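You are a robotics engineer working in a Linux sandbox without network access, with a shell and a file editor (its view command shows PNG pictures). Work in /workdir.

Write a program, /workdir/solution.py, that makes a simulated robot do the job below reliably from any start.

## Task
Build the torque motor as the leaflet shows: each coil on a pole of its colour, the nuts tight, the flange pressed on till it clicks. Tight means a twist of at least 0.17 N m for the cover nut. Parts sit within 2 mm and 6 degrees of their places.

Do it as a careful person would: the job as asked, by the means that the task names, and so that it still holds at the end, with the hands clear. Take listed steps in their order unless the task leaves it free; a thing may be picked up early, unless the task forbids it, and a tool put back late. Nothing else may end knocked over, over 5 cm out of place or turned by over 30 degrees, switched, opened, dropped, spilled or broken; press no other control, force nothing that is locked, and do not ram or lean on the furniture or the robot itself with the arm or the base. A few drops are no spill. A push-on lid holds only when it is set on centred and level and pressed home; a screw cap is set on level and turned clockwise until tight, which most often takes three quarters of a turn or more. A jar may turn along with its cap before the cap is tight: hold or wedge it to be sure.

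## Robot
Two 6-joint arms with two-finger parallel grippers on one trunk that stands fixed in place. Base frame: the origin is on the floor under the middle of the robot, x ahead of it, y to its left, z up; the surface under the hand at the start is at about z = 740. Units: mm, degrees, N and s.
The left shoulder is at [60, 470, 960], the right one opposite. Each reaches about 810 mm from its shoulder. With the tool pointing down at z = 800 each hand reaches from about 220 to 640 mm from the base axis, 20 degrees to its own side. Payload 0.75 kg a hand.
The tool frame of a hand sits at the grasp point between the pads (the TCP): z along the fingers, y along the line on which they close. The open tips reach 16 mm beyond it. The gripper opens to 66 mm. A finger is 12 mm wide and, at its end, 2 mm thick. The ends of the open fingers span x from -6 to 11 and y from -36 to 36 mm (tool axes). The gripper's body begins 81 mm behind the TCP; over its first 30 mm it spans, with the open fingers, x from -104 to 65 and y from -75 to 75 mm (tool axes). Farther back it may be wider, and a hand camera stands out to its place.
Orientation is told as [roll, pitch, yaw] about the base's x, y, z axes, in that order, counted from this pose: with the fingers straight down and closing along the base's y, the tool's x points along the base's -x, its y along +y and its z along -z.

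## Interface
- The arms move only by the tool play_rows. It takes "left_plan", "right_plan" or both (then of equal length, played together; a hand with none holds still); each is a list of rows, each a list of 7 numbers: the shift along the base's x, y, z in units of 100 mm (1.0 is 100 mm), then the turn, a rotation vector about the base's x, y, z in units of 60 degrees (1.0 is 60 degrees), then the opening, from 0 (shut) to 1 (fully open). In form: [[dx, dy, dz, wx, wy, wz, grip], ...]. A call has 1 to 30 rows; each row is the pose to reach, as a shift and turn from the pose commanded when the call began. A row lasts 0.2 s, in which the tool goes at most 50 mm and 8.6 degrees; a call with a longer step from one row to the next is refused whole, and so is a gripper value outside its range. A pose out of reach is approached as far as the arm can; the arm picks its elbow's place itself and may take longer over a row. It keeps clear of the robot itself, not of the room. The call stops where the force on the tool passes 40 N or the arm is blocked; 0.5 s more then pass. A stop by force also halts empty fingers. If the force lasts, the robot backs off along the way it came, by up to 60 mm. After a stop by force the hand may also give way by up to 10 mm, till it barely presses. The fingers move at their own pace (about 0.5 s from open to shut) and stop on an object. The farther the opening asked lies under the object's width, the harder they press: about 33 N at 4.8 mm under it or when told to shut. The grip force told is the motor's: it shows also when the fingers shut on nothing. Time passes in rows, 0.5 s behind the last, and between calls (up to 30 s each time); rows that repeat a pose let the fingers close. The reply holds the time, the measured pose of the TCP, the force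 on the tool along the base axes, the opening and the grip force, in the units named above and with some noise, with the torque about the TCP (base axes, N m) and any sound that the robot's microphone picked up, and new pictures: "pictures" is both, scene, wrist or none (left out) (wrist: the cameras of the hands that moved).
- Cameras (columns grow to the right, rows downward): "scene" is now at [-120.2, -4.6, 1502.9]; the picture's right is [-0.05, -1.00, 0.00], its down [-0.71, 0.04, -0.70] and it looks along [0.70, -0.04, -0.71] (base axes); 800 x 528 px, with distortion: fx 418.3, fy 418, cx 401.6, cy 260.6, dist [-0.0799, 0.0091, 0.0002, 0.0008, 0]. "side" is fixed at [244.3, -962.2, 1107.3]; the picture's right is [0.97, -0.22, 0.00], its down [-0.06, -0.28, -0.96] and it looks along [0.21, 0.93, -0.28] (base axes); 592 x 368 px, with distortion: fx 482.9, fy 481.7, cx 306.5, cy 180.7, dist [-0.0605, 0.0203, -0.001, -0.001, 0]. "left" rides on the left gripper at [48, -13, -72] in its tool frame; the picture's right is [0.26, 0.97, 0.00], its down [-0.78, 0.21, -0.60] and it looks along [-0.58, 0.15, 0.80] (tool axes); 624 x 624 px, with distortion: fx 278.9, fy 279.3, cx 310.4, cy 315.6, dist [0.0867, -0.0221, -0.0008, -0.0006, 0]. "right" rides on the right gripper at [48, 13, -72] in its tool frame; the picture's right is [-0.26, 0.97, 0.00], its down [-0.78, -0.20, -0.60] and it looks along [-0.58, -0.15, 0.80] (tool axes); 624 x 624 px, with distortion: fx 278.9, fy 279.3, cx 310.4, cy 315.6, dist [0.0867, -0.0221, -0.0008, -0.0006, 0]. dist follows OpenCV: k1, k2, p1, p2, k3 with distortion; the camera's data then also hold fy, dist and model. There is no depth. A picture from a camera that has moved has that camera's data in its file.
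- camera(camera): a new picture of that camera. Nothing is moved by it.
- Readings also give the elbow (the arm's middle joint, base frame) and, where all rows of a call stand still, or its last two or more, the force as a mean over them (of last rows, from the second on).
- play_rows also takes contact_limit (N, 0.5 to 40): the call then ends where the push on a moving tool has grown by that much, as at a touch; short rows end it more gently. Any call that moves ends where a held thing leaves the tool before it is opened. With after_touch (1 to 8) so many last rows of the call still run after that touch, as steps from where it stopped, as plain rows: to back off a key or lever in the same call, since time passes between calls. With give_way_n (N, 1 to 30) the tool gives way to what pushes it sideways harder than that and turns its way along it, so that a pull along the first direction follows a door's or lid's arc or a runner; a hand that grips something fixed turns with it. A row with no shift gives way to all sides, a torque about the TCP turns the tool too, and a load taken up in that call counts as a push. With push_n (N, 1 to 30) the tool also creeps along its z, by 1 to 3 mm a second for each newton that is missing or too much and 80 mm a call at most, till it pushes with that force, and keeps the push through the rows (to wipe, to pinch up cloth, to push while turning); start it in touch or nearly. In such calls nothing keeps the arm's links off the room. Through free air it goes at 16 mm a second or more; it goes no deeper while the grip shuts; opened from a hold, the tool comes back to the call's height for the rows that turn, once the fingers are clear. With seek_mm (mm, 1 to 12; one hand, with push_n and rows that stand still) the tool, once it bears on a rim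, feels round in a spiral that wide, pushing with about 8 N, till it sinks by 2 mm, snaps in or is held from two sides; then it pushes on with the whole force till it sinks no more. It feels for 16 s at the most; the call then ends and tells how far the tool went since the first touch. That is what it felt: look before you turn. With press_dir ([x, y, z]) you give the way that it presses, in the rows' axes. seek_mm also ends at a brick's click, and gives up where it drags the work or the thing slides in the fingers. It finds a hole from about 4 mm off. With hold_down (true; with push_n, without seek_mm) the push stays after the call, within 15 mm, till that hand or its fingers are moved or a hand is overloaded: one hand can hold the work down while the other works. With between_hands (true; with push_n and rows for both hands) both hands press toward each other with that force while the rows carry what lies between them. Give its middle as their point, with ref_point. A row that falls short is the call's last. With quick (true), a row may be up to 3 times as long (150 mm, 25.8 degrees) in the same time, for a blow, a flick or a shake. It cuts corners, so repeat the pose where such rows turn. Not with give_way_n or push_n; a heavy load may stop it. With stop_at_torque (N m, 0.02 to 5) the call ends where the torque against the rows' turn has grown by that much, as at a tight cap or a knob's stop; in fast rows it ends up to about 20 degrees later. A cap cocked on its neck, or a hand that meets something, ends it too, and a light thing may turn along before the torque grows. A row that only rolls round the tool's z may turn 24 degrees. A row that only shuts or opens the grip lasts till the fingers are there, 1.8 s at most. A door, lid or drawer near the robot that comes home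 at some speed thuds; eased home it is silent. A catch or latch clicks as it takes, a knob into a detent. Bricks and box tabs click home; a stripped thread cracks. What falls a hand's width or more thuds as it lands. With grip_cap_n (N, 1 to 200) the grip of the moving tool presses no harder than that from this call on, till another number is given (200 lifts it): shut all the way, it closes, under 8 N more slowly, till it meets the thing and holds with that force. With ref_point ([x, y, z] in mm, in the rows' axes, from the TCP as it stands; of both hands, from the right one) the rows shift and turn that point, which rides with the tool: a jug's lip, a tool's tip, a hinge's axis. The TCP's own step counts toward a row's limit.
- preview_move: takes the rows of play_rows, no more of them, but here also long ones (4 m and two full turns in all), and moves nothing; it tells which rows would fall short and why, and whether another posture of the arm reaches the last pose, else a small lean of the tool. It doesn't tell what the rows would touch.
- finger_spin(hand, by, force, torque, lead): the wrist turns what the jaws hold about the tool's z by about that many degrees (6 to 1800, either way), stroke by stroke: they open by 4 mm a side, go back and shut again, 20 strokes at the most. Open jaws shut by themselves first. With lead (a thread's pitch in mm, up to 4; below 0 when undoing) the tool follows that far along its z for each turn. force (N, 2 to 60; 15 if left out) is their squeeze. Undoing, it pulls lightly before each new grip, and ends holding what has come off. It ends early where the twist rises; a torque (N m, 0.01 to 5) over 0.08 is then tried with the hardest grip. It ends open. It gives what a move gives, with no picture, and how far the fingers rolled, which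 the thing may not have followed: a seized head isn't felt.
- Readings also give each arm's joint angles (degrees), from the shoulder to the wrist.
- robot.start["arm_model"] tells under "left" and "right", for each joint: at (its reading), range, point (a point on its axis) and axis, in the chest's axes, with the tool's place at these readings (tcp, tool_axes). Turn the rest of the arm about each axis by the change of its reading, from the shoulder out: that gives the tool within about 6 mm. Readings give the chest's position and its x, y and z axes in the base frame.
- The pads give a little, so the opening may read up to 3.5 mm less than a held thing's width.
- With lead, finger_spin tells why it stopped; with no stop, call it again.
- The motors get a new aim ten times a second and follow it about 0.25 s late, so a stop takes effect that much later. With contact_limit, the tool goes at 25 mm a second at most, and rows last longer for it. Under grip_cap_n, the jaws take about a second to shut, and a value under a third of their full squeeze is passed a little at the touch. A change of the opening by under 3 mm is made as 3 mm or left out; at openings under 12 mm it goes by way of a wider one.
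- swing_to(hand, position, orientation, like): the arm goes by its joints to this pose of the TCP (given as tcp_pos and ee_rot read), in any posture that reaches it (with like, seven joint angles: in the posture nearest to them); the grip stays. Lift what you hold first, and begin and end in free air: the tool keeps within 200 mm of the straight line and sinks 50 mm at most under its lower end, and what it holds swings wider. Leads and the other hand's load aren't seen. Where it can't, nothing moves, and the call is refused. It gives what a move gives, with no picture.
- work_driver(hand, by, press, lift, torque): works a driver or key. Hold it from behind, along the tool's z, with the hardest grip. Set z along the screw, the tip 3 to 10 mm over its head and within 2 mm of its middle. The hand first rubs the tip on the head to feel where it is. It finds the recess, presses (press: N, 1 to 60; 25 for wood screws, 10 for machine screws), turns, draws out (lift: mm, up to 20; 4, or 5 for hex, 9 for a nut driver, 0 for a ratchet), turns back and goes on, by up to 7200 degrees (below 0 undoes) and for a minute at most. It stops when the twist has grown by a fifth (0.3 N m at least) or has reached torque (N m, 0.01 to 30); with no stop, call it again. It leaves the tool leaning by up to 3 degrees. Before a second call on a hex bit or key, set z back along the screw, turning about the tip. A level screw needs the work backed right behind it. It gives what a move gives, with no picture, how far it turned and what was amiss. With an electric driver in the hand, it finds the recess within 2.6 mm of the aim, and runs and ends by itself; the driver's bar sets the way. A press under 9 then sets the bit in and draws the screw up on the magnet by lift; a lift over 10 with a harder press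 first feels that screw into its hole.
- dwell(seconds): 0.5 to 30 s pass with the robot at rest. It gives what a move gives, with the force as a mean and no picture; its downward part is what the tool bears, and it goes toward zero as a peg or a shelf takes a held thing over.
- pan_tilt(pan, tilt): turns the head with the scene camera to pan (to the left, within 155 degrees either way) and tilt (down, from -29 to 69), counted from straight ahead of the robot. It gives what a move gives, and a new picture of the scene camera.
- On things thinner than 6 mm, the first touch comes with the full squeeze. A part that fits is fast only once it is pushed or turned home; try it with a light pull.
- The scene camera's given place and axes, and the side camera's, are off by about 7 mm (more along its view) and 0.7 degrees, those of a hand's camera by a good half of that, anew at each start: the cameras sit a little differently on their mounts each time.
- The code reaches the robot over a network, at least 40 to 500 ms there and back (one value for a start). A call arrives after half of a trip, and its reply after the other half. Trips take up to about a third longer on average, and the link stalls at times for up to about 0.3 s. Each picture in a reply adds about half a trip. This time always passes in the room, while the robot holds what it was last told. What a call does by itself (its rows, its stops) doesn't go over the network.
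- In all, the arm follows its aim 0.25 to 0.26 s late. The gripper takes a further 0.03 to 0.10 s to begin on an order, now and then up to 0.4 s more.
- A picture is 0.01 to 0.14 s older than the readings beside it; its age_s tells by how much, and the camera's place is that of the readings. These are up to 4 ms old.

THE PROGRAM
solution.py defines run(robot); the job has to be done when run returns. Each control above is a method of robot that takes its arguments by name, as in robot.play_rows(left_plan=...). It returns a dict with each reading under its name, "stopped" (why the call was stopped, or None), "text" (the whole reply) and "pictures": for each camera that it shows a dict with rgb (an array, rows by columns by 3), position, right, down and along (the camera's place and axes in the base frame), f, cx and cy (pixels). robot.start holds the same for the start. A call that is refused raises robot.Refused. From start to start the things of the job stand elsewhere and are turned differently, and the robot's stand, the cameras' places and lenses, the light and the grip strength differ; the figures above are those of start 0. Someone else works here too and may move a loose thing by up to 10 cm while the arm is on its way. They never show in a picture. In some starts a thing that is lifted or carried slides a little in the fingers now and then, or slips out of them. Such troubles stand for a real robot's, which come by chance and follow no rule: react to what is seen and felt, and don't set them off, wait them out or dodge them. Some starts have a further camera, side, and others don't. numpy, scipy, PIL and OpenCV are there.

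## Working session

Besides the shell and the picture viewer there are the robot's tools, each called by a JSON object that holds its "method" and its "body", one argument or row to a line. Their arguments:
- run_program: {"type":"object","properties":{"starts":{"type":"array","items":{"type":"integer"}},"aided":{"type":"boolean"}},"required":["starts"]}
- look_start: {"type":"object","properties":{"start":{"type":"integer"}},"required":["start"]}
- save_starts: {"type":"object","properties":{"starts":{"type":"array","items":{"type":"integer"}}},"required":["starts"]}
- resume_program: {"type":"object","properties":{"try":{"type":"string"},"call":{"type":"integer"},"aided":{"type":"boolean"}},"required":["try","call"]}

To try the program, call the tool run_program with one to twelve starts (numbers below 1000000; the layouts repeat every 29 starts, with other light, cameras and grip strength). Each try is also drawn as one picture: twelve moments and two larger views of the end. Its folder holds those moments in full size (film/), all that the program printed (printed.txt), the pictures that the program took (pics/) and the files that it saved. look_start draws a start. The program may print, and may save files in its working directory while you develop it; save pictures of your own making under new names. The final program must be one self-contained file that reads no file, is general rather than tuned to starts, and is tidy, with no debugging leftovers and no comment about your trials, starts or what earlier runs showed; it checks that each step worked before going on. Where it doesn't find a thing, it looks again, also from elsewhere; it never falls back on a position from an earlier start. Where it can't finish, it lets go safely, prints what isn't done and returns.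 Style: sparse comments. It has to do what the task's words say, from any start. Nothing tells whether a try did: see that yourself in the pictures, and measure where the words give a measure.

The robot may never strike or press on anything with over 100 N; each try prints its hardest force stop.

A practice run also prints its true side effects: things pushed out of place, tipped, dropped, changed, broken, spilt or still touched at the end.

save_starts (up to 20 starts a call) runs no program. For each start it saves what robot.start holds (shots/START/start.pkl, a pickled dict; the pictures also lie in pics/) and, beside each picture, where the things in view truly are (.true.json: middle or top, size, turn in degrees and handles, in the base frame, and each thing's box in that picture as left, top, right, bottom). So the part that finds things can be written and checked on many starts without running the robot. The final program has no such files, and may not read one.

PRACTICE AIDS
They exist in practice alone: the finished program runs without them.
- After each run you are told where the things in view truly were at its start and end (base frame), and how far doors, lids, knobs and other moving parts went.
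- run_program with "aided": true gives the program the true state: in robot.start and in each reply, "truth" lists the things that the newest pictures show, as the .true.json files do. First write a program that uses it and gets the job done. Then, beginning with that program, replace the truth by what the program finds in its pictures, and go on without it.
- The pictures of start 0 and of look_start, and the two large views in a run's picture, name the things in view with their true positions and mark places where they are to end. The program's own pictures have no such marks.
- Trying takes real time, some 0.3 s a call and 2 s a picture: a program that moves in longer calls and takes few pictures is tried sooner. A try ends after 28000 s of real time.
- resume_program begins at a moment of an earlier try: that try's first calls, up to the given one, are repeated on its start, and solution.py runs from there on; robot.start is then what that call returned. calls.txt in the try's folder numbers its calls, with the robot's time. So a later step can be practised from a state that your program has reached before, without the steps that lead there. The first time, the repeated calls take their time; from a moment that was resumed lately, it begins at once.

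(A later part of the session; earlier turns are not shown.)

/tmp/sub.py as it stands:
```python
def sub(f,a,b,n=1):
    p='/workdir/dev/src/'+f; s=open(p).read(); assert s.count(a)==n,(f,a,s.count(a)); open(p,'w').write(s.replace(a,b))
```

```bash
cd /workdir && f=runs/035_start127/out.txt; sed -n "$(grep -n '^\[412 ' $f | head -1 | cut -d: -f1 | awk '{print $1-8","$1+14}')p" $f | cut -c1-190; echo ...;  sed -n "$(grep -n '^\[701 ' $f | head -1 | cut -d: -f1 | awk '{print $1-6","$1+62}')p" $f | cut -c1-190; echo ...; sed -n "$(grep -n '^\[987 ' $f | head -1 | cut -d: -f1 | awk '{print $1-25","$1+12}')p" $f | cut -c1-190; echo; grep -E '^\[6(4[0-9]|50) ' runs/035_start131/out.txt | cut -c1-190
```

```text
[407 606s]     press 13.3 [ 0.32  0.56 69.7 ] 
[407 606s]     feel 73 [ 0.32  0.56 69.7 ] 
[407 606s]     enter 73 [ 0.32  0.56 69.7 ] True
[408 606s]     press 7.6 [ 0.35  0.61 69.67] 
[409 607s]     press 11.4 [ 0.75  0.59 69.6 ] 
[410 608s]     press 15.2 [ 1.11  0.42 69.5 ] 
[411 609s]     press 19.0 [ 1.96  0.43 69.21] 
[411 609s]     sink [ 1.96  0.43 69.21] 
[412 610s] TROUBLE Trouble the cover nut does not sit well in the fingers
[415 619s] TROUBLE Trouble the cover nut does not sit well in the fingers
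[426 636s]   find motor stator t [546.8  -31.   735.41] tilt [ 1.71 -2.3 ] yaw 34.9 sup 0.42/496 
[428 641s]   find motor stator t [543.88 -32.74 739.77] tilt [-0.07 -0.01] yaw 34.8 sup 0.66/447 
[430 648s]   find motor stator t [546.21 -32.63 737.18] tilt [ 0.12 -1.75] yaw 35.0 sup 0.40/459 
[432 652s]   find motor stator t [544.67 -32.86 737.93] tilt [ 0.81 -1.31] yaw 34.9 sup 0.40/438 
[434 656s]   find motor stator t [544.84 -30.   736.35] tilt [ 2.39 -0.85] yaw 35.1 sup 0.48/507 
[434 656s]   plan cover nut right lean 40 take 80 give 20 cost 35.0 [ 330.29 -199.41] seat [ 60.62 -35.     0.  ] cpu 0.4
[436 661s]   fallen cover nut [ 329.37 -208.37] -136 58.6 merit 0.51 
[436 661s]   confirm cover nut right True [ 330.29 -199.41] [ 0.41 -7.61]
[436 661s]   plan cover nut right lean 40 take 80 give 20 cost 35.1 [ 330.7  -207.02] seat [ 60.62 -35.     0.  ] cpu 0.3
[438 668s]   locate cover nut t [ 329.59 -206.79  741.  ] tilt [ 0.78 -0.17] yaw 1.0 sup 0.85/142 
[440 670s]   settle 0.6 1 [-0.77 -0.51 -1.57] [-0.19  0.16  0.03]
[442 672s]   settle 0.8 1 [-0.65 -0.49 -0.22] [-0.22  0.15  0.18]
[446 680s]   held cover nut t [612.73 -25.93 845.13] tilt [ 1.49 -0.71] yaw -58.5 sup 0.68/94 
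...
[692 1311s]   fallen cover nut [389.73 -68.59] -127 58.6 merit 0.53 
[692 1311s]   confirm cover nut right True [390.79 -66.97] [0.25 0.07]
[692 1311s]   plan cover nut right lean 8 take 50 give 40 cost 8.3 [391.04 -66.9 ] seat [-60.62 -35.     0.  ] cpu 0.3
[694 1315s]   locate cover nut t [390.09 -67.66 740.64] tilt [-0.2  -0.21] yaw -29.5 sup 0.76/122 
[696 1317s]   settle 0.9 1 [-1.33 -0.48 -0.67] [ 0.14 -0.09  0.15]
[698 1319s]   settle 0.5 1 [-0.03  0.33  0.14] [ 0.4  -0.26 -0.11]
[701 1324s] STOPPED stopped in row 8 (right hand): the held thing left the tool; the commanded pose is now the measured one
[701 1324s] REPLY {'heard': 'thud'}
[707 1331s]   map + [('cover nut', 439, -75)] - []
[709 1334s]   find motor stator t [543.81 -32.58 739.68] tilt [-0.01  0.09] yaw 34.6 sup 0.74/532 
[711 1339s]   find motor stator t [543.69 -32.25 739.67] tilt [-0.02  0.02] yaw 34.5 sup 0.74/503 
[713 1346s]   find motor stator t [545.87 -31.96 737.51] tilt [ 0.28 -1.93] yaw 34.6 sup 0.44/524 
[715 1351s]   find motor stator t [546.04 -31.53 737.19] tilt [ 1.22 -2.04] yaw 34.7 sup 0.45/480 
[717 1355s]   find motor stator t [543.51 -32.32 739.37] tilt [0.07 0.08] yaw 34.6 sup 0.74/547 
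[717 1355s]   plan cover nut right lean 8 take 40 give 20 cost 9.0 [438.75 -74.82] seat [-60.62 -35.     0.  ] cpu 0.3
[719 1359s]   fallen cover nut [439.   -75.04] -180 180 merit 0.60 
[719 1359s]   confirm cover nut right True [438.75 -74.82] [ 0.25 -0.22]
[719 1359s]   plan cover nut right lean 50(50, -40) take 0 give 40 cost 81.5 [439.   -75.04] SPOT [ 378.1  -222.97  740.  ] cpu 0.3
[721 1366s]   locate cover nut t [437.84 -76.   759.38] tilt [ 10.7  178.57] yaw -0.0 sup 0.85/156 
[722 1368s]   settle 0.3 0 [ 0.12 -0.1   0.48] [ 0.32  0.37 -0.25]
[723 1369s]   settle 1.0 0 [-1.    0.09  0.37] [-0.04  0.23  0.14]
[728 1380s]   held cover nut t [ 387.97 -216.08  779.  ] tilt [ 59.4  -69.12] yaw -150.0 sup 0.57/87 
[729 1381s] STOPPED stopped in row 3 (right hand): the force on the tool passed its limit at 47 N (the readings are from after the stop); the commande
[731 1384s] STOPPED stopped in row 8 (right hand): the force on the tool passed its limit at 40 N (the readings are from after the stop); the commande
[736 1394s]   held cover nut t [439.57 -73.92 776.61] tilt [-139.27 -111.55] yaw -179.6 sup 0.74/89 
[747 1410s]   find NONE
[749 1415s]   find motor stator t [543.69 -32.44 739.97] tilt [-0.08  0.  ] yaw 34.6 sup 0.74/499 
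[751 1422s]   find motor stator t [545.86 -32.22 737.2 ] tilt [ 0.26 -1.84] yaw 34.5 sup 0.43/516 
[753 1427s]   find motor stator t [546.32 -31.76 736.97] tilt [ 1.19 -2.17] yaw 34.7 sup 0.43/484 
[755 1431s]   find motor stator t [545.16 -32.27 737.49] tilt [ 1.21 -1.38] yaw 35.3 sup 0.50/552 
[755 1431s]   plan cover nut right lean 50(50, -40) take -30 give 40 cost 82.1 [438.71 -75.56] SPOT [ 378.1  -222.97  740.  ] cpu 0.3
[757 1435s]   fallen cover nut [439.45 -75.49] 180 180 merit 0.61 
[757 1435s]   confirm cover nut right True [438.71 -75.56] [0.74 0.08]
[757 1435s]   plan cover nut right lean 50(50, -40) take -30 give 40 cost 82.1 [439.45 -75.49] SPOT [ 378.1  -222.97  740.  ] cpu 0.3
[759 1442s]   locate cover nut t [439.09 -75.71 759.42] tilt [153.02  93.29] yaw 0.0 sup 0.81/155 
[760 1443s]   settle 0.5 0 [-0.63  0.44  0.4 ] [ 0.03  0.13 -0.14]
[761 1445s]   settle 0.8 0 [-0.78 -0.03  0.55] [-0.11  0.16 -0.17]
[765 1454s]   held cover nut t [ 389.32 -214.21  779.44] tilt [ 59.4  -69.08] yaw -51.2 sup 0.71/90 
[766 1455s] STOPPED stopped in row 3 (right hand): the force on the tool passed its limit at 40 N (the readings are from after the stop); the commande
[768 1459s] STOPPED stopped in row 9 (right hand): the force on the tool passed its limit at 44 N (the readings are from after the stop); the commande
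[772 1468s]   held cover nut t [439.74 -75.32 778.19] tilt [-44.39 173.59] yaw -179.8 sup 0.77/91 
[783 1484s]   find motor stator t [543.45 -33.12 739.55] tilt [0.01 0.16] yaw 34.6 sup 0.75/538 
[785 1488s]   find motor stator t [543.57 -32.91 740.18] tilt [-0.14  0.01] yaw 34.6 sup 0.74/506 
[787 1495s]   find motor stator t [545.78 -32.14 737.94] tilt [ 0.44 -1.84] yaw 34.7 sup 0.47/531 
[789 1500s]   find motor stator t [545.06 -32.66 737.25] tilt [ 0.95 -1.83] yaw 34.9 sup 0.46/495 
[791 1504s]   find motor stator t [544.32 -31.78 738.12] tilt [ 0.33 -0.38] yaw 34.5 sup 0.68/546 
[791 1504s]   plan cover nut right lean 40(-40, 50) take 150 give 20 cost 83.2 [439.22 -74.3 ] SPOT [378.1  -78.97 740.  ] cpu 0.4
[793 1508s]   fallen cover nut [439.25 -74.19] 180 180 merit 0.66 
[793 1508s]   confirm cover nut right True [439.22 -74.3 ] [0.03 0.11]
[793 1508s]   plan cover nut right lean 40(-40, 50) take 150 give 20 cost 83.2 [439.25 -74.19] SPOT [378.1  -78.97 740.  ] cpu 0.4
[795 1516s]   locate cover nut t [440.4  -75.31 755.19] tilt [-166.25   64.73] yaw -0.0 sup 0.74/161 
[796 1518s]   settle 0.7 0 [-0.75 -0.73 -0.07] [-0.05  0.24 -0.  ]
[805 1526s]   settle 2.9 8 [-0.24  0.22  3.47] [-0.02 -0.26  0.47]
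[810 1538s]   held cover nut t [360.4  -84.03 769.01] tilt [-30.05  84.57] yaw 110.0 sup 0.65/113 
[816 1544s]   plan cover nut right lean 9(-9, 22) take 20 give 90 cost 40.8 [377.86 -78.55] SPOT [378.1  -78.97 740.  ] cpu 0.4
[818 1551s]   fallen cover nut [377.2 -76.7] 21 90 merit 0.79 
[818 1551s]   confirm cover nut right True [377.86 -78.55] [-0.65  1.86]
[818 1551s]   plan cover nut right lean 9(-9, 22) take 21 give 90 cost 40.7 [377.2 -76.7] SPOT [378.1  -78.97 740.  ] cpu 0.4
[820 1556s]   locate cover nut t [365.3  -80.86 753.56] tilt [-31.46  84.98] yaw -160.0 sup 0.76/144 
[821 1558s]   settle 0.6 0 [-0.43 -0.74 -0.91] [-0.05  0.26 -0.14]
[827 1563s]   settle 1.2 5 [ 0.44 -0.   -1.43] [ 0.18  0.01 -0.14]
[831 1571s]   held cover nut t [379.94 -90.06 766.31] tilt [-60.54   0.12] yaw 89.7 sup 0.83/87 
[837 1578s]   plan cover nut left lean 29(29, -30) take -90 give -40 cost 16.5 [380.   -78.37] SPOT [402.1  185.03 740.  ] cpu 0.5
[841 1590s]   fallen cover nut [382.14 -78.2 ] 91 58.6 merit 0.79 
[841 1590s]   confirm cover nut left True [380.   -78.37] [2.14 0.17]
[841 1590s]   plan cover nut left lean 29(29, -30) take -89 give -40 cost 16.6 [382.14 -78.2 ] SPOT [402.1  185.03 740.  ] cpu 0.5
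[843 1596s]   locate cover nut t [381.7  -88.71 745.96] tilt [-58.2   -2.13] yaw 92.1 sup 0.74/117 
[844 1598s]   settle 0.2 0 [0.17 0.14 0.86] [-0.19 -0.05 -0.33]
[845 1599s]   settle 0.9 0 [ 0.08  0.92 -0.51] [ 0.21  0.1  -0.13]
...
[967 1902s]     press 15.8 [ 0.86 -2.84 85.45] 
[969 1904s]   settle 0.9 2 [-0.28 -0.35  0.07] [-0.26 -0.06 -0.04]
[969 1904s]     hover 86.5 [-0.7   1.57 89.07] 
[970 1905s]     press 8.1 [-0.46  1.55 89.17] 
[971 1906s]     press 7.3 [ 2.1   0.97 88.94] 
[972 1907s]     press 7.3 [-0.83  0.09 88.06] 
[973 1908s]     press 7.3 [ 2.2  -0.54 87.82] 
[974 1909s]     press 7.3 [-0.48 -1.71 86.63] 
[975 1910s]     press 7.3 [ 1.8  -2.55 86.51] 
[976 1911s]     press 7.3 [ 1.14 -3.89 86.99] 
[977 1912s]     press 7.3 [ 1.21 -4.14 86.99] 
[978 1913s]     press 7.3 [ 1.02 -5.49 87.18] 
[979 1914s]     press 7.3 [ 3.8  -6.52 87.6 ] 
[980 1915s]     press 7.3 [ 1.78 -7.86 87.55] 
[980 1915s]     feel 86.5 [ 1.78 -7.86 87.55] 
[981 1916s]   settle 0.7 1 [ 0.07 -0.28 -0.3 ] [-0.43 -0.4   0.88]
[981 1916s]     hover 86.5 [-0.37  1.44 88.69] 
[982 1917s]     press 7.7 [ 0.28  0.46 88.33] 
[983 1918s]     press 12.8 [ 0.7  -0.72 86.57] 
[984 1919s]     press 12.8 [ 0.4  -1.56 83.42] 
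[984 1919s]     feel 86.5 [ 0.4  -1.56 83.42] 
[984 1919s]     enter 86.5 [ 0.4  -1.56 83.42] True
[985 1920s]     press 7.3 [ 0.55 -1.84 83.35] 
[986 1920s]     press 11.0 [ 0.55 -2.3  83.08] 
[986 1920s]     sink [ 0.55 -2.3  83.08] 
[987 1921s] TROUBLE Trouble the output flange does not sit well in the fingers
[990 1929s]   held output flange t [479.55 220.93 760.88] tilt [1.34 0.77] yaw 0.2 sup 0.50/107 
[1002 1947s]   find motor stator t [543.11 -33.41 739.64] tilt [-0.03  0.12] yaw 34.3 sup 0.74/554 
[1004 1952s]   find motor stator t [543.24 -33.16 740.36] tilt [-0.16  0.04] yaw 34.3 sup 0.70/535 
[1006 1958s]   find NONE
[1008 1962s]   find motor stator t [543.96 -30.85 738.2 ] tilt [ 2.2  -1.44] yaw 34.1 sup 0.42/515 
[1010 1966s]   find motor stator t [545.01 -32.07 737.85] tilt [ 1.32 -1.89] yaw 34.5 sup 0.47/558 
[1010 1966s]   plan output flange left lean 0 take -30 give -50 cost 32.4 [483.63 218.79] SPOT [390.1   41.03 740.  ] cpu 1.1
[1013 1976s]   confirm output flange left True [483.63 218.79] [ 1.47 -2.1 ]
[1013 1976s]   plan output flange left lean 0 take -30 give -50 cost 33.0 [485.1  216.69] SPOT [390.1   41.03 740.  ] cpu 1.1
[1015 1981s]   locate output flange t [485.25 216.5  740.28] tilt [-0.17 -0.63] yaw 0.6 sup 0.82/154 
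[1016 1982s]   settle 0.3 0 [ 0.12  0.04 -1.22] [ 0.01  0.2  -0.12]
[1017 1984s]   settle 1.0 0 [ 0.01  0.98 -0.88] [ 0.14  0.02 -0.07]

[641 1250s]   settle 1.0 0 [ 0.84 -0.84  1.96] [ 0.06 -0.27 -0.21]
[642 1252s] STOPPED stopped in row 4 (right hand): the torque grew by the amount asked; the commanded pose is now the measured one
[642 1252s] rolled 2181 [-1.22 -0.02 -2.06] 23.7 -0.22 True 
[645 1256s]   settle 0.7 0 [ 0.54 -0.45  1.32] [ 0.23 -0.45 -0.07]
[646 1258s] STOPPED stopped in row 4 (right hand): the torque grew by the amount asked; the commanded pose is now the measured one
[646 1258s] rolled 2195 [ 0.18  0.21 -1.18] 23.7 -0.24 True 
[650 1262s]   sight motor stator t [587.58 -50.1  740.11] tilt [-0.13  0.04] yaw -39.2 sup 0.61/244 
[650 1262s] measured cover nut 61.4 [0.63 1.14 2.35] tilt 1.2 sup 0.64/140
[650 1262s] TROUBLE Trouble a nut did not get tight
```

```bash
cd /workdir; ls; ls dev dev/src; wc -l dev/src/*.py; cat dev/build.sh; ls /tmp/sub.py
```

```text
dev
pics
runs
shots
solution.py
start0
dev:
an1.py
an2.py
an3.py
an4.py
an5.py
an6.py
build.sh
calls.py
crop.py
debug.py
exp_seq.py
explib.py
explib2.py
final_031.py
final_032.py
geo2.py
geo_finger.py
geo_finger2.py
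geo_finger3.py
geo_parts.py
geo_stator.py
ins_stats.py
kin.py
lag.py
layouts.pkl
lib.py
lib0.py
nut_stats.py
src
src_v1
src_v2
src_v3
src_v4
src_v5
src_v6
src_v7
test_plan.py
test_standup.py
vis0.py

dev/src:
10_arm.py
20_vision.py
25_parts.py
30_hand.py
40_motor.py
50_plan.py
60_work.py
  347 dev/src/10_arm.py
  222 dev/src/20_vision.py
  184 dev/src/25_parts.py
  171 dev/src/30_hand.py
  152 dev/src/40_motor.py
  189 dev/src/50_plan.py
  566 dev/src/60_work.py
 1831 total
#!/bin/sh
# build.sh final | dev [experiment.py]
cd /workdir
if [ "$1" = final ]; then cat dev/src/*.py > solution.py; else cat dev/src/*.py dev/debug.py $2 > solution.py; fi
python -c "import ast;ast.parse(open('/workdir/solution.py').read())"
/tmp/sub.py
```

```bash
cd /workdir; cat dev/src/60_work.py
```

```text
# ---------------------------------------------------------------- finding things

FLOOR = TABLE + 135


class Bench:
    """The two hands and what they know of the motor and the loose parts."""

    def __init__(self, robot):
        self.link = Link(robot)
        self.hands = self.link.arms = [Hand(self.link, side) for side in ('left', 'right')]
        self.calibration = Calibration(self.hands)
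        self.motor = Motor(self.calibration)
        self.loose, self.table_edge = [], None
        self.busy = None
        self.trying, self.failed = [], []

    def lookout(self, hand, y=470):
        P = np.array([330, y * np.sign(hand.shoulder[1]), TABLE + 230])
        hand.travel(P, attitude(0, rad(12)), FLOOR, opening=FULL_OPEN)

    def use(self, hand):
        if self.busy not in (None, hand):
            self.lookout(self.busy)
        self.busy = hand

    def nearest_hand(self, place):
        return min(self.hands, key=lambda hand: norm(hand.shoulder - place))

    def view(self, hand, target, distance, swing=0.0, least=0.0):
        """A picture of a place from about `distance`, or None if this hand can't get there."""
        for lean in LEANS[LEANS >= least]:
            R = attitude(hand.outward(target) + swing, lean)
            P = target - R @ [-20, 0, distance]
            P = P + R[:, 2] * max(0, TABLE + 122 - P[2]) / R[2, 2]
            if 230 < hand.stretch(P, R) < 585 and hand.inverse(P, R) is not None:
                self.use(hand)
                hand.travel(P, R, FLOOR, opening=FULL_OPEN)
                return hand.look()
        return None

    def at_hand(self, part):
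        """Whether a part is within reach and off the motor."""
        reach = norm((part.t - self.nearest_hand(part.t).shoulder)[:2])
        return reach < 780 and norm(part.t - self.motor.t) > 75 + part.kind.radius

    def vacant(self, part):
        return self.at_hand(part) and not any(overlap(part, other) for other in self.loose)

    def observe(self, picture, middle, reach):
        for part in scan(picture, middle, reach):
            known = any(other.kind is part.kind and norm(other.t - part.t) < 14 for other in self.loose)
            if self.at_hand(part) and not known:
                self.loose = [other for other in self.loose if not overlap(part, other)] + [part]

    def spot_motor(self):
        for pan, tilt in ((0, 45), (-20, 50), (20, 50)):
            picture = Picture(self.link.call('pan_tilt', pan=pan, tilt=tilt)['pictures']['scene'])
            fit = self.motor.find(picture, [520, 0], 380, cell=2.5)
            if fit:
                return fit.t
        raise Trouble('the stator was not found')

    def study_motor(self, hand, near):
        """Looks at the stator from several sides, which also calibrates the arm."""
        seen = 0
        for distance, swing, least in ((170, 0, 0), (130, 0.9, 0), (130, -0.9, 0), (130, 0, 0.45), (200, 0.4, 0.2)):
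            picture = self.view(hand, on_table(near) + 30 * UP, distance, swing, least)
            fit = picture and self.motor.find(picture, near, 110)
            if fit:
                self.motor.note(picture, fit, 15 if seen else 45)
                self.motor.read_colours(picture, fit)
                near, seen = self.motor.t, seen + 1
                hand.table_tints += list(picture.tints(near + circle(100, 0, 48)))
        if seen < 2:
            raise Trouble(f'the {hand.side} hand did not see the stator')

    def prepare(self):
        for hand in self.hands:
            self.lookout(hand)
            hand.look()
            hand.measure_mount(self.link.reading['pictures'][hand.side])
        near = self.spot_motor()
        hands = sorted(self.hands, key=lambda hand: norm(hand.shoulder - near))
        for hand in hands:
            self.study_motor(hand, near)
            near = self.motor.t
        if any(len(self.motor.free_seats(kind)) != 2 for kind in COILS):
            raise Trouble('the colours of the poles were not made out')
        for hand, y in itertools.product(hands[::-1], (60, 260, 470)):
            self.use(hand)
            self.lookout(hand, y)
            self.observe(hand.look(), hand.P + [140, 0, 0], 300)
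        things = [part.t + circle(part.kind.radius, 0) for part in self.loose] + [self.motor.t + circle(82, 0)]
        self.table_edge = cv2.convexHull(np.vstack(things)[:, :2].astype(np.float32))[:, 0]

    def of_kind(self, kind):
        return [part for part in self.loose if part.kind is kind]

    def look_for(self, kind, places):
        """Looks at these places in turn until one more part of this kind turns up."""
        had = len(self.of_kind(kind))
        for place, swing in places:
            picture = self.view(self.nearest_hand(place), on_table(place), 220, swing)
            if picture:
                self.observe(picture, place, 250)
            if picture and len(self.of_kind(kind)) <= had:
                spots = [t for t in blots(picture, place, 250) if self.vacant(Part(kind, t))
                         and not hidden(t[None] + 12 * UP, picture.t, self.motor.solids())[0]]
                fit = fallen(picture, kind, spots, 0.6)
                self.loose += [Part.posed(kind, fit.R, fit.t)] if fit else []
            if len(self.of_kind(kind)) > had:
                return

    def hunt(self, kind):
        places = [on_table(xy) for y in (200, 0, 400, -200, -400, 580) for xy in ((570, y), (380, y))]
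        self.look_for(kind, [(place, swing) for swing in (0.0, 0.8) for place in places])
        if not self.of_kind(kind):
            raise Trouble(f'no {kind.name} was found')

    def forget(self, part):
        self.loose = [other for other in self.loose if other is not part]

    def confirm(self, hand, part):
        """Whether a look from above shows the part at its place; one that is gone is looked for nearby."""
        kind = part.kind
        for distance, swing in ((130, 0.0), (130, 0.7), (130, -0.7), (170, 0.3)):
            picture = self.view(hand, part.t, distance, swing)
            if picture is None:
                continue
            fit, lying = locate(picture, Part(kind, part.t, part.yaw), 16), fallen(picture, kind, [part.t], 0.45)
            if lying and lying.merit > fit.merit + 0.03:
                fit = lying
            elif not (looks_like(picture, kind, fit, 0.5) and stands_free(picture, kind, fit) and abs(fit.rise) < 6):
                self.forget(part)
                self.look_for(kind, [(part.t, 0.0), (part.t, 0.8)])
                return False
            clear = part.follow(picture, fit)
            self.observe(picture, part.t, 150)
            if clear:
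                return True
        raise Trouble(f'the {kind.name} was not made out')

    def measure(self, picture, kind, foot):
        """The fit of a part that should have its foot at `foot` on the motor; its `off` tells how far off it is."""
        motor = self.motor.sight(picture, [(*foot[:2], r + 1, foot[2] + z0, foot[2] + z1) for r, z0, z1 in kind.opaque])
        masks = [(x - foot[0], y - foot[1], r, z0 - foot[2], z1 - foot[2])
                 for x, y, r, z0, z1 in self.motor.shape(but=foot).masks]
        shape = Shape(kind.shape.solids, kind.shape.circles, kind.shape.spacing, kind.shape.masks + masks)
        t, shifts = motor.t + motor.R @ foot, grid([0], [0], np.arange(-7, 26, 0.5))
        t = t + shifts[search(picture, shape, motor.R, t, shifts).argmax()]
        fit = Fit(picture, shape, motor.R, t, [0.5, 0.5, 2, 1.5, 1.5, 0.01], reaches=(3, 2, 2))
        fit.off, fit.tilt, fit.motor = (fit.t - motor.t) @ motor.R - foot, slant(motor.R.T @ fit.R[:, 2]), motor
        return fit


# ---------------------------------------------------------------- sliding a part on

class Insertion:
    """Slides the held part down onto its seat, as one picture shows the two, feeling for the hole where it stalls."""

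    def __init__(self, move, motor):
        hand = self.hand = move.hand
        self.kind, self.axes, self.origin = hand.kind, motor.R, motor.t + motor.R @ move.seat
        self.R, self.aside, self.bottom = move.give, np.zeros(3), hand.kind.seat + hand.kind.slide
        self.give = max(1.0, hand.softness() / 2)
        if self.kind is COVER:
            twist = bearing_of(motor.R[:, 0]) - bearing_of((hand.R @ hand.held[0])[:, 0])
            self.R = turn(UP * wrap(twist, rad(120))) @ hand.R

    def place(self):
        return (self.hand.foot() - self.origin) @ self.axes

    def height(self):
        return self.place()[2]

    def pose(self, height):
        return self.hand.carrying(self.origin + self.axes @ (self.aside + UP * height), self.R)

    def press(self, depth, **move):
        self.hand.nudge(self.hand.held[1], depth, **move)

    def hover(self, gate, shift=CENTRE):
        """Lines the part up so that the shoulder alone takes it through the gate, and no other joint adds error."""
        hand = self.hand
        arc = hand.jacobian(hand.held[1])[:3, 1]
        P, R = self.pose(gate)
        hand.settle(P + shift + 2.5 * arc / arc[2], R, hand.held[1], spin=0.6 if self.kind is COVER else 3, along=arc)

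    def feel(self, gate, depth):
        """Drags the part over the rim in a zigzag, outward only, as the arm would press harder on its way in."""
        out = polar(1, self.hand.outward(self.origin))
        self.hover(gate, -2.2 * out)
        self.press(self.height() - gate + 3 * self.give)
        for k, ahead in enumerate(np.linspace(-2.2, 2.6, 10)):
            if self.height() < gate - 2.5:
                break
            P, R = self.pose(self.height())
            side = (-1) ** k * np.cross(UP, out)
            shift = self.origin + self.axes @ self.aside + ahead * out + 3.2 * side - self.hand.foot()
            spin = rotvec(R @ self.hand.R.T)[2] + rad(1.5) * (1, -1, 0)[k % 3] if self.kind is COVER else 0
            self.press(depth, shift=side * (shift @ side) + out * max(shift @ out, 0), spin=spin)

    def move_to(self, height, speed):
        with suppress(Overload):
            self.hand.go(*self.pose(height), speed=speed, learn=False)

    def enter(self, gate):
        if self.height() > gate + 10:
            self.move_to(gate + 4, 6)
        self.hover(gate)
        for depth in np.arange(4, 9 * self.give, 3):
            if self.height() > gate - 2.5:
                self.press(self.height() - gate + depth)
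        for depth in (4, 7):
            if self.height() > gate - 2.5:
                self.feel(gate, depth * self.give)
        return self.height() < gate - 2.5

    def sink(self):
        """Lowers the part as far as it goes readily; one that binds comes free when it is let go."""
        stalls, out = 0, polar(1, self.hand.outward(self.origin))
        while self.height() > self.bottom + 1.2 and stalls < (2 if self.kind.slide else 4):
            before = self.height()
            self.aside = self.place() * FLAT * (0.3 if self.kind is ROTOR else 0.7)
            if before > self.bottom + 3:
                self.move_to(max(before - 7, self.bottom + 0.5), 4)
            if before - self.height() < 1:
                stalls += 1
                wiggle = (stalls > 1) * (-1) ** stalls * (2.5 * np.cross(UP, out) + 0.5 * out)
                self.press((2 + 2 * stalls) * self.give, shift=wiggle)

    def run(self):
        """Whether the part went on. After a short way it is looked at, as it may have given way in the fingers."""
        if not all(self.enter(gate) for gate in self.kind.gates if gate < self.height() + 5):
            return False
        self.sink()
        if self.kind.gates[0] - self.bottom < 8:
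            self.hand.measure_held(self.hand.look())
        return norm(self.place()[:2]) < 5 and self.height() < max(self.bottom + 3, self.kind.gates[-1] - 5)


# ---------------------------------------------------------------- screwing a nut down

class Screwing:
    """Turns a nut about its stud by swinging the hand to and fro between the given headings."""
    OPENING = NUT.width + 10
    TORQUE = 0.22

    def __init__(self, hand, lean, headings, foot):
        self.hand, self.lean, self.middle, self.half = hand, lean, headings.mean(), np.ptp(headings) / 2
        self.point = foot + NUT.grip * UP

    def pose(self, swing):
        return gripping(self.point, attitude(self.middle + swing, self.lean))

    def swing(self):
        return wrap(heading_of(self.hand.R) - self.middle)

    def swing_to(self, swing, **options):
        steps = np.linspace(self.swing(), swing, 2 + int(abs(swing - self.swing()) / rad(7.5)))[1:]
        with suppress(Overload):
            self.hand.follow(self.hand.line([self.pose(step) for step in steps], 25), learn=False, **options)

    def centre(self, reach):
        """Measures the nut from the start of a stroke, or from farther round where a glare hides its outline."""
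        for swing in (reach, 0.0, -reach):
            if swing != reach:
                self.swing_to(swing)
            fit = refine(self.hand.look(), NUT.shape, EYE, self.point - NUT.grip * UP, grid(*[span(4, 1)] * 3))
            if fit.support > 0.5:
                self.point = fit.t + NUT.grip * UP
                if swing != reach:
                    self.swing_to(reach)
                return
        raise Trouble('the nut is not between the fingers')

    def stroke(self, reach, look, **options):
        """Grips and turns; returns the turns made and whether the nut resisted with the full torque."""
        hand = self.hand
        self.swing_to(reach, opening=self.OPENING)
        if look:
            self.centre(reach)
        hand.settle(*self.pose(reach), GRIP_POINT, side=1.5, height=2, tilt=2, spin=6, tries=4)
        start = self.swing()
        try:
            self.swing_to(-reach, opening=0, **options)
            resisted = -hand.torque @ hand.R[:, 2] > 0.1 + 0.15 * np.cos(self.lean)
        except Stopped as stop:
            resisted = 'torque' in str(stop)
        return (start - self.swing()) / (2 * np.pi), resisted

    def run(self, foot):
        """Follows the nut's height in `foot`. The last strokes are short, since a slipping grip walks off the nut."""
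        P, R = self.pose(0)
        self.hand.go(P + 15 * UP, R, opening=self.OPENING)
        self.hand.go(P, R, speed=8)
        tight, rolled = 0, 0.0
        for count in range(160):
            if foot[2] > NUT_TIGHT + 0.3 + self.half / np.pi:
                turns, _ = self.stroke(self.half, count % 3 == 0)
            else:
                turns, resisted = self.stroke(min(self.half, rad(22)), count % 3 == 0, stop_at_torque=self.TORQUE)
                tight += resisted
            drop = min(turns * NUT_PITCH, foot[2] - NUT_TIGHT)
            foot[2] -= drop
            self.point = self.point - drop * UP
            rolled += turns
            if tight == 3 or rolled > 8:
                break
        return tight == 3


# ---------------------------------------------------------------- the work

ORDER = [coil for coil in COILS for _ in range(2)] + [BEARING, ROTOR, COVER, NUT, NUT, NUT, FLANGE]
ATTEMPTS = 6


class Work(Bench):
    done = 0

    def approach(self, move):
        """Brings the hand over the part and measures it; returns the picture and the fit, or None if it is gone."""
        hand, part, kind = move.hand, move.part, move.part.kind
        self.use(hand)
        self.trying = [(hand, part.t, move.take)]
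        hand.travel(*gripping(part.t + UP * (kind.height + 25), move.take), FLOOR, opening=FULL_OPEN)
        picture = hand.look()
        fit = locate(picture, part, 10)
        if fit.support < 0.45 or abs(fit.rise) > 7:
            self.failed += self.trying
            return None
        part.follow(picture, fit)
        return picture, fit

    def pick(self, move, picture, fit):
        hand, part, kind = move.hand, move.part, move.part.kind
        R, foot = part.pose()
        grip = max(foot[2] + kind.grip * R[2, 2] - TABLE - 2, 8) if part.tilt else kind.grip
        above, there = (gripping(part.t + UP * (fit.rise + z), move.take) for z in (kind.height + 12, grip))
        hand.go(*above, opening=min(kind.width + 12, FULL_OPEN))
        hand.settle(*above, GRIP_POINT, side=1.5, height=4, tilt=1.5, tries=6)
        hand.go(*there, speed=8)
        if hand.settle(*there, GRIP_POINT, side=1.0, height=1.2, tilt=1.0, tries=8) > 3:
            raise Trouble(f'the fingers did not get around the {kind.name}')
        hand.play([], 0)
        if abs(hand.opening - kind.width + 1) > 3.5:
            raise Trouble(f'the fingers missed the {kind.name}')
        t = (fit.t - hand.P) @ hand.R
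        t[1] = -kind.grip * R[:, 2] @ hand.R[:, 1] if part.tilt else 0
        hand.kind, hand.held, hand.load, hand.origin = kind, (hand.R.T @ R, t), kind.weight, (part.t, move.take)
        self.forget(part)
        hand.lift(25)
        if not part.tilt:
            self.calibration.add(picture, fit, False)
            self.calibration.solve()

    def put_down(self, hand, spot, R):
        hand.travel(*hand.carrying(spot + 18 * UP, R), FLOOR)
        with suppress(Trouble):
            hand.measure_held(hand.look())
        if not hand.holds():
            raise Trouble(f'the {hand.kind.name} is lost')
        hand.go(*hand.carrying(spot + 6 * UP, R), speed=8)
        hand.go(*hand.carrying(spot, R), speed=6, learn=False)
        hand.nudge(hand.held[1], 5)
        self.loose.append(Part.posed(hand.kind, hand.R @ hand.held[0], hand.foot()))
        hand.let_go()
        hand.lift(35)

    def take(self, parts, relay):
        """Picks up the handiest of these parts and sets it down if that is the plan; returns the move, or None."""
        try:
            move = Planner(self, parts[0].kind).best(parts, relay)
        except Trouble:
            if all(self.confirm(self.nearest_hand(part.t), part) for part in parts):
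                raise
            return None
        if not self.confirm(move.hand, move.part):
            return None
        move = Planner(self, move.part.kind).best([move.part], relay)
        seen = self.approach(move)
        if seen is None:
            return None
        self.pick(move, *seen)
        if move.spot is not None:
            self.put_down(move.hand, move.spot, move.give)
        return move

    def fetch(self, kind):
        """Ends with a part of this kind in the hand that can bring it to its seat."""
        relay = 'if easier'
        for _ in range(12):
            if not self.of_kind(kind):
                self.hunt(kind)
            move = self.take(self.of_kind(kind), relay)
            if move and move.spot is None:
                return move
            relay = 'never' if move and not move.part.tilt else relay
        raise Trouble(f'the {kind.name} could not be taken')

    def clear_the_way(self):
        """Moves the parts that the cover and the nuts would put out of reach."""
        to_come = COVER.solids(self.motor.at(COVER.seat * UP))
        to_come += [solid for stud in STUDS for solid in NUT.solids(self.motor.at(stud + NUT_TIGHT * UP))]
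        for _ in range(6):
            for part in self.of_kind(NUT) + self.of_kind(FLANGE):
                if Planner(self, part.kind, to_come).ease(part) > Planner(self, part.kind).ease(part) + 8:
                    self.take([part], 'always')
                    break
            else:
                return

    def insert(self, move):
        hand, kind = move.hand, move.part.kind

        def sight():
            picture = hand.look()
            hand.measure_held(picture)
            return Insertion(move, self.motor.sight(picture))

        top = max(solid[4] for solid in self.motor.solids()) - TABLE
        self.trying = [(hand, self.motor.at(move.seat + UP * (kind.seat + kind.slide)), move.give)]
        hand.travel(*hand.carrying(self.motor.at(move.seat + UP * (top + 16)), move.give), FLOOR)
        hand.go(*sight().pose(kind.gates[0] + 8), speed=12)
        for _ in range(4):
            insertion = sight()
            if insertion.run():
                return
            insertion.move_to(kind.gates[0] + 9, 8)
        raise Trouble(f'the {kind.name} did not go on')

    def press_down(self, move, fit, pushes):
        """Presses on a part with both fingertips, harder and harder, until it clicks."""
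        hand, kind, R, clicks = move.hand, move.part.kind, move.give, self.link.clicks
        tip = np.array([3 if slant(-R[:, 2]) < 4 else 7.5, 0, 16.5])
        top = fit.t + kind.top[1] * UP
        self.use(hand)
        hand.travel(top + 25 * UP - R @ tip, R, FLOOR)
        hand.go(top + 8 * UP - R @ tip, R, opening=2 * kind.top[0])
        hand.settle(top + 4 * UP - R @ tip, R, tip, side=1, height=2, tries=6)
        q = hand.line([(top - R @ tip, R)], 25)[-1]
        with suppress(Overload):
            for push in pushes:
                if self.link.clicks == clicks:
                    hand.play([hand.order(q, SHOULDER, push)] * 2)
        hand.lift(30)
        hand.play([], FULL_OPEN)

    def inspect(self, hand, kind, foot):
        """The fit of a part on or over its seat, seen from where the hand is or else from above."""
        place = self.motor.at(foot + kind.grip * UP)
        for swing in (None, 0.0, 0.6)[int(norm(hand.P - place) > 80):]:
            picture = hand.look() if swing is None else self.view(hand, place, 90, swing)
            fit = picture and self.measure(picture, kind, foot)
            if fit and looks_like(picture, kind, fit, 0.5):
                self.motor.note(picture, fit.motor, 2.5)
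                return fit
        raise Trouble(f'the {kind.name} is not on its seat')

    def fit(self, kind):
        """Brings a part of this kind to a free seat; returns the move that did it."""
        move = self.fetch(kind)
        hand, foot = move.hand, move.seat + kind.seat * UP
        try:
            self.insert(move)
        except Trouble:
            dropped_on_seat = not hand.holds() and norm((hand.foot() - self.motor.at(foot))[:2]) < 6
            if not dropped_on_seat:
                raise
        hand.let_go()
        hand.lift(30)
        for push in (6, 12, 18, None):
            fit = self.inspect(hand, kind, foot)
            if fit.off[2] < (3 if kind in (NUT, FLANGE) else 1.7) and fit.tilt < 5:
                self.motor.fitted.append((kind, foot + fit.off * FLAT * (kind is ROTOR)))
                return move
            if push:
                self.press_down(move, fit, (push / 2, push))
        raise Trouble(f'the {kind.name} does not go down')

    def tighten(self, foot):
        hand, lean, headings = widest_stroke(self.hands, self.motor.at(foot * FLAT + UP * (NUT_TIGHT + NUT.grip)),
                                             self.motor.solids(but=foot))
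        self.use(hand)
        hand.travel(*gripping(self.motor.at(foot + UP * 40), attitude(headings.mean(), lean)), FLOOR, opening=FULL_OPEN)
        tight = Screwing(hand, lean, headings, self.measure(hand.look(), NUT, foot).t).run(foot)
        hand.play([], Screwing.OPENING)
        hand.lift(30)
        if not tight or self.inspect(hand, NUT, foot).off[2] > 1.7:
            raise Trouble('a nut did not get tight')

    def press_flange(self, move, foot, clicks):
        if self.link.clicks == clicks:
            self.press_down(move, self.inspect(move.hand, FLANGE, foot), (4, 10, 14, 17, 20, 23, 26, 30))
        self.inspect(move.hand, FLANGE, foot)
        if self.link.clicks == clicks:
            raise Trouble('the flange did not click')

    def free_hand(self):
        """Puts back what the busy hand holds and lifts it clear."""
        hand = self.busy
        if hand.holds():
            with suppress(Trouble):
                hand.lift(30)
                self.put_down(hand, *hand.origin)
        hand.let_go()
        hand.lift(40)

    def recover(self):
        """Frees the hand, looks for what has got lost and measures the motor anew."""
        if self.busy:
            place = self.busy.P
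            self.free_hand()
            if self.table_edge is not None:
                for kind in dict.fromkeys(ORDER):
                    if self.motor.has(kind) + len(self.of_kind(kind)) < ORDER.count(kind):
                        self.look_for(kind, [(place, 0.0), (place, 0.8)])
                self.calibration.places.append(self.calibration.places[-1].copy())
                self.study_motor(self.nearest_hand(self.motor.t), self.motor.t)

    def insist(self, step, *arguments):
        for attempt in range(ATTEMPTS):
            try:
                if attempt:
                    self.recover()
                return step(*arguments)
            except Trouble as trouble:
                self.failed += self.trying
                self.trying = []
                if attempt == ATTEMPTS - 1:
                    raise
                print(f'Starting the step again: {trouble}')

    def add(self, kind):
        if kind is COVER:
            self.insist(self.clear_the_way)
        clicks = self.link.clicks
        move = self.insist(self.fit, kind)
        foot = self.motor.fitted[-1][1]
        if kind is NUT:
            self.insist(self.tighten, foot)
        if kind is FLANGE:
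            self.insist(self.press_flange, move, foot, clicks)

    def build(self):
        try:
            if self.table_edge is None:
                self.insist(self.prepare)
            for kind in ORDER[self.done:]:
                self.add(kind)
                self.done += 1
        except Trouble as trouble:
            print(f'Gave up because {trouble}. Not done:', ', '.join(kind.name for kind in ORDER[self.done:]))
            if self.busy:
                with suppress(Trouble):
                    self.free_hand()
        with suppress(Trouble):
            self.use(None)


def run(robot):
    Work(robot).build()
```

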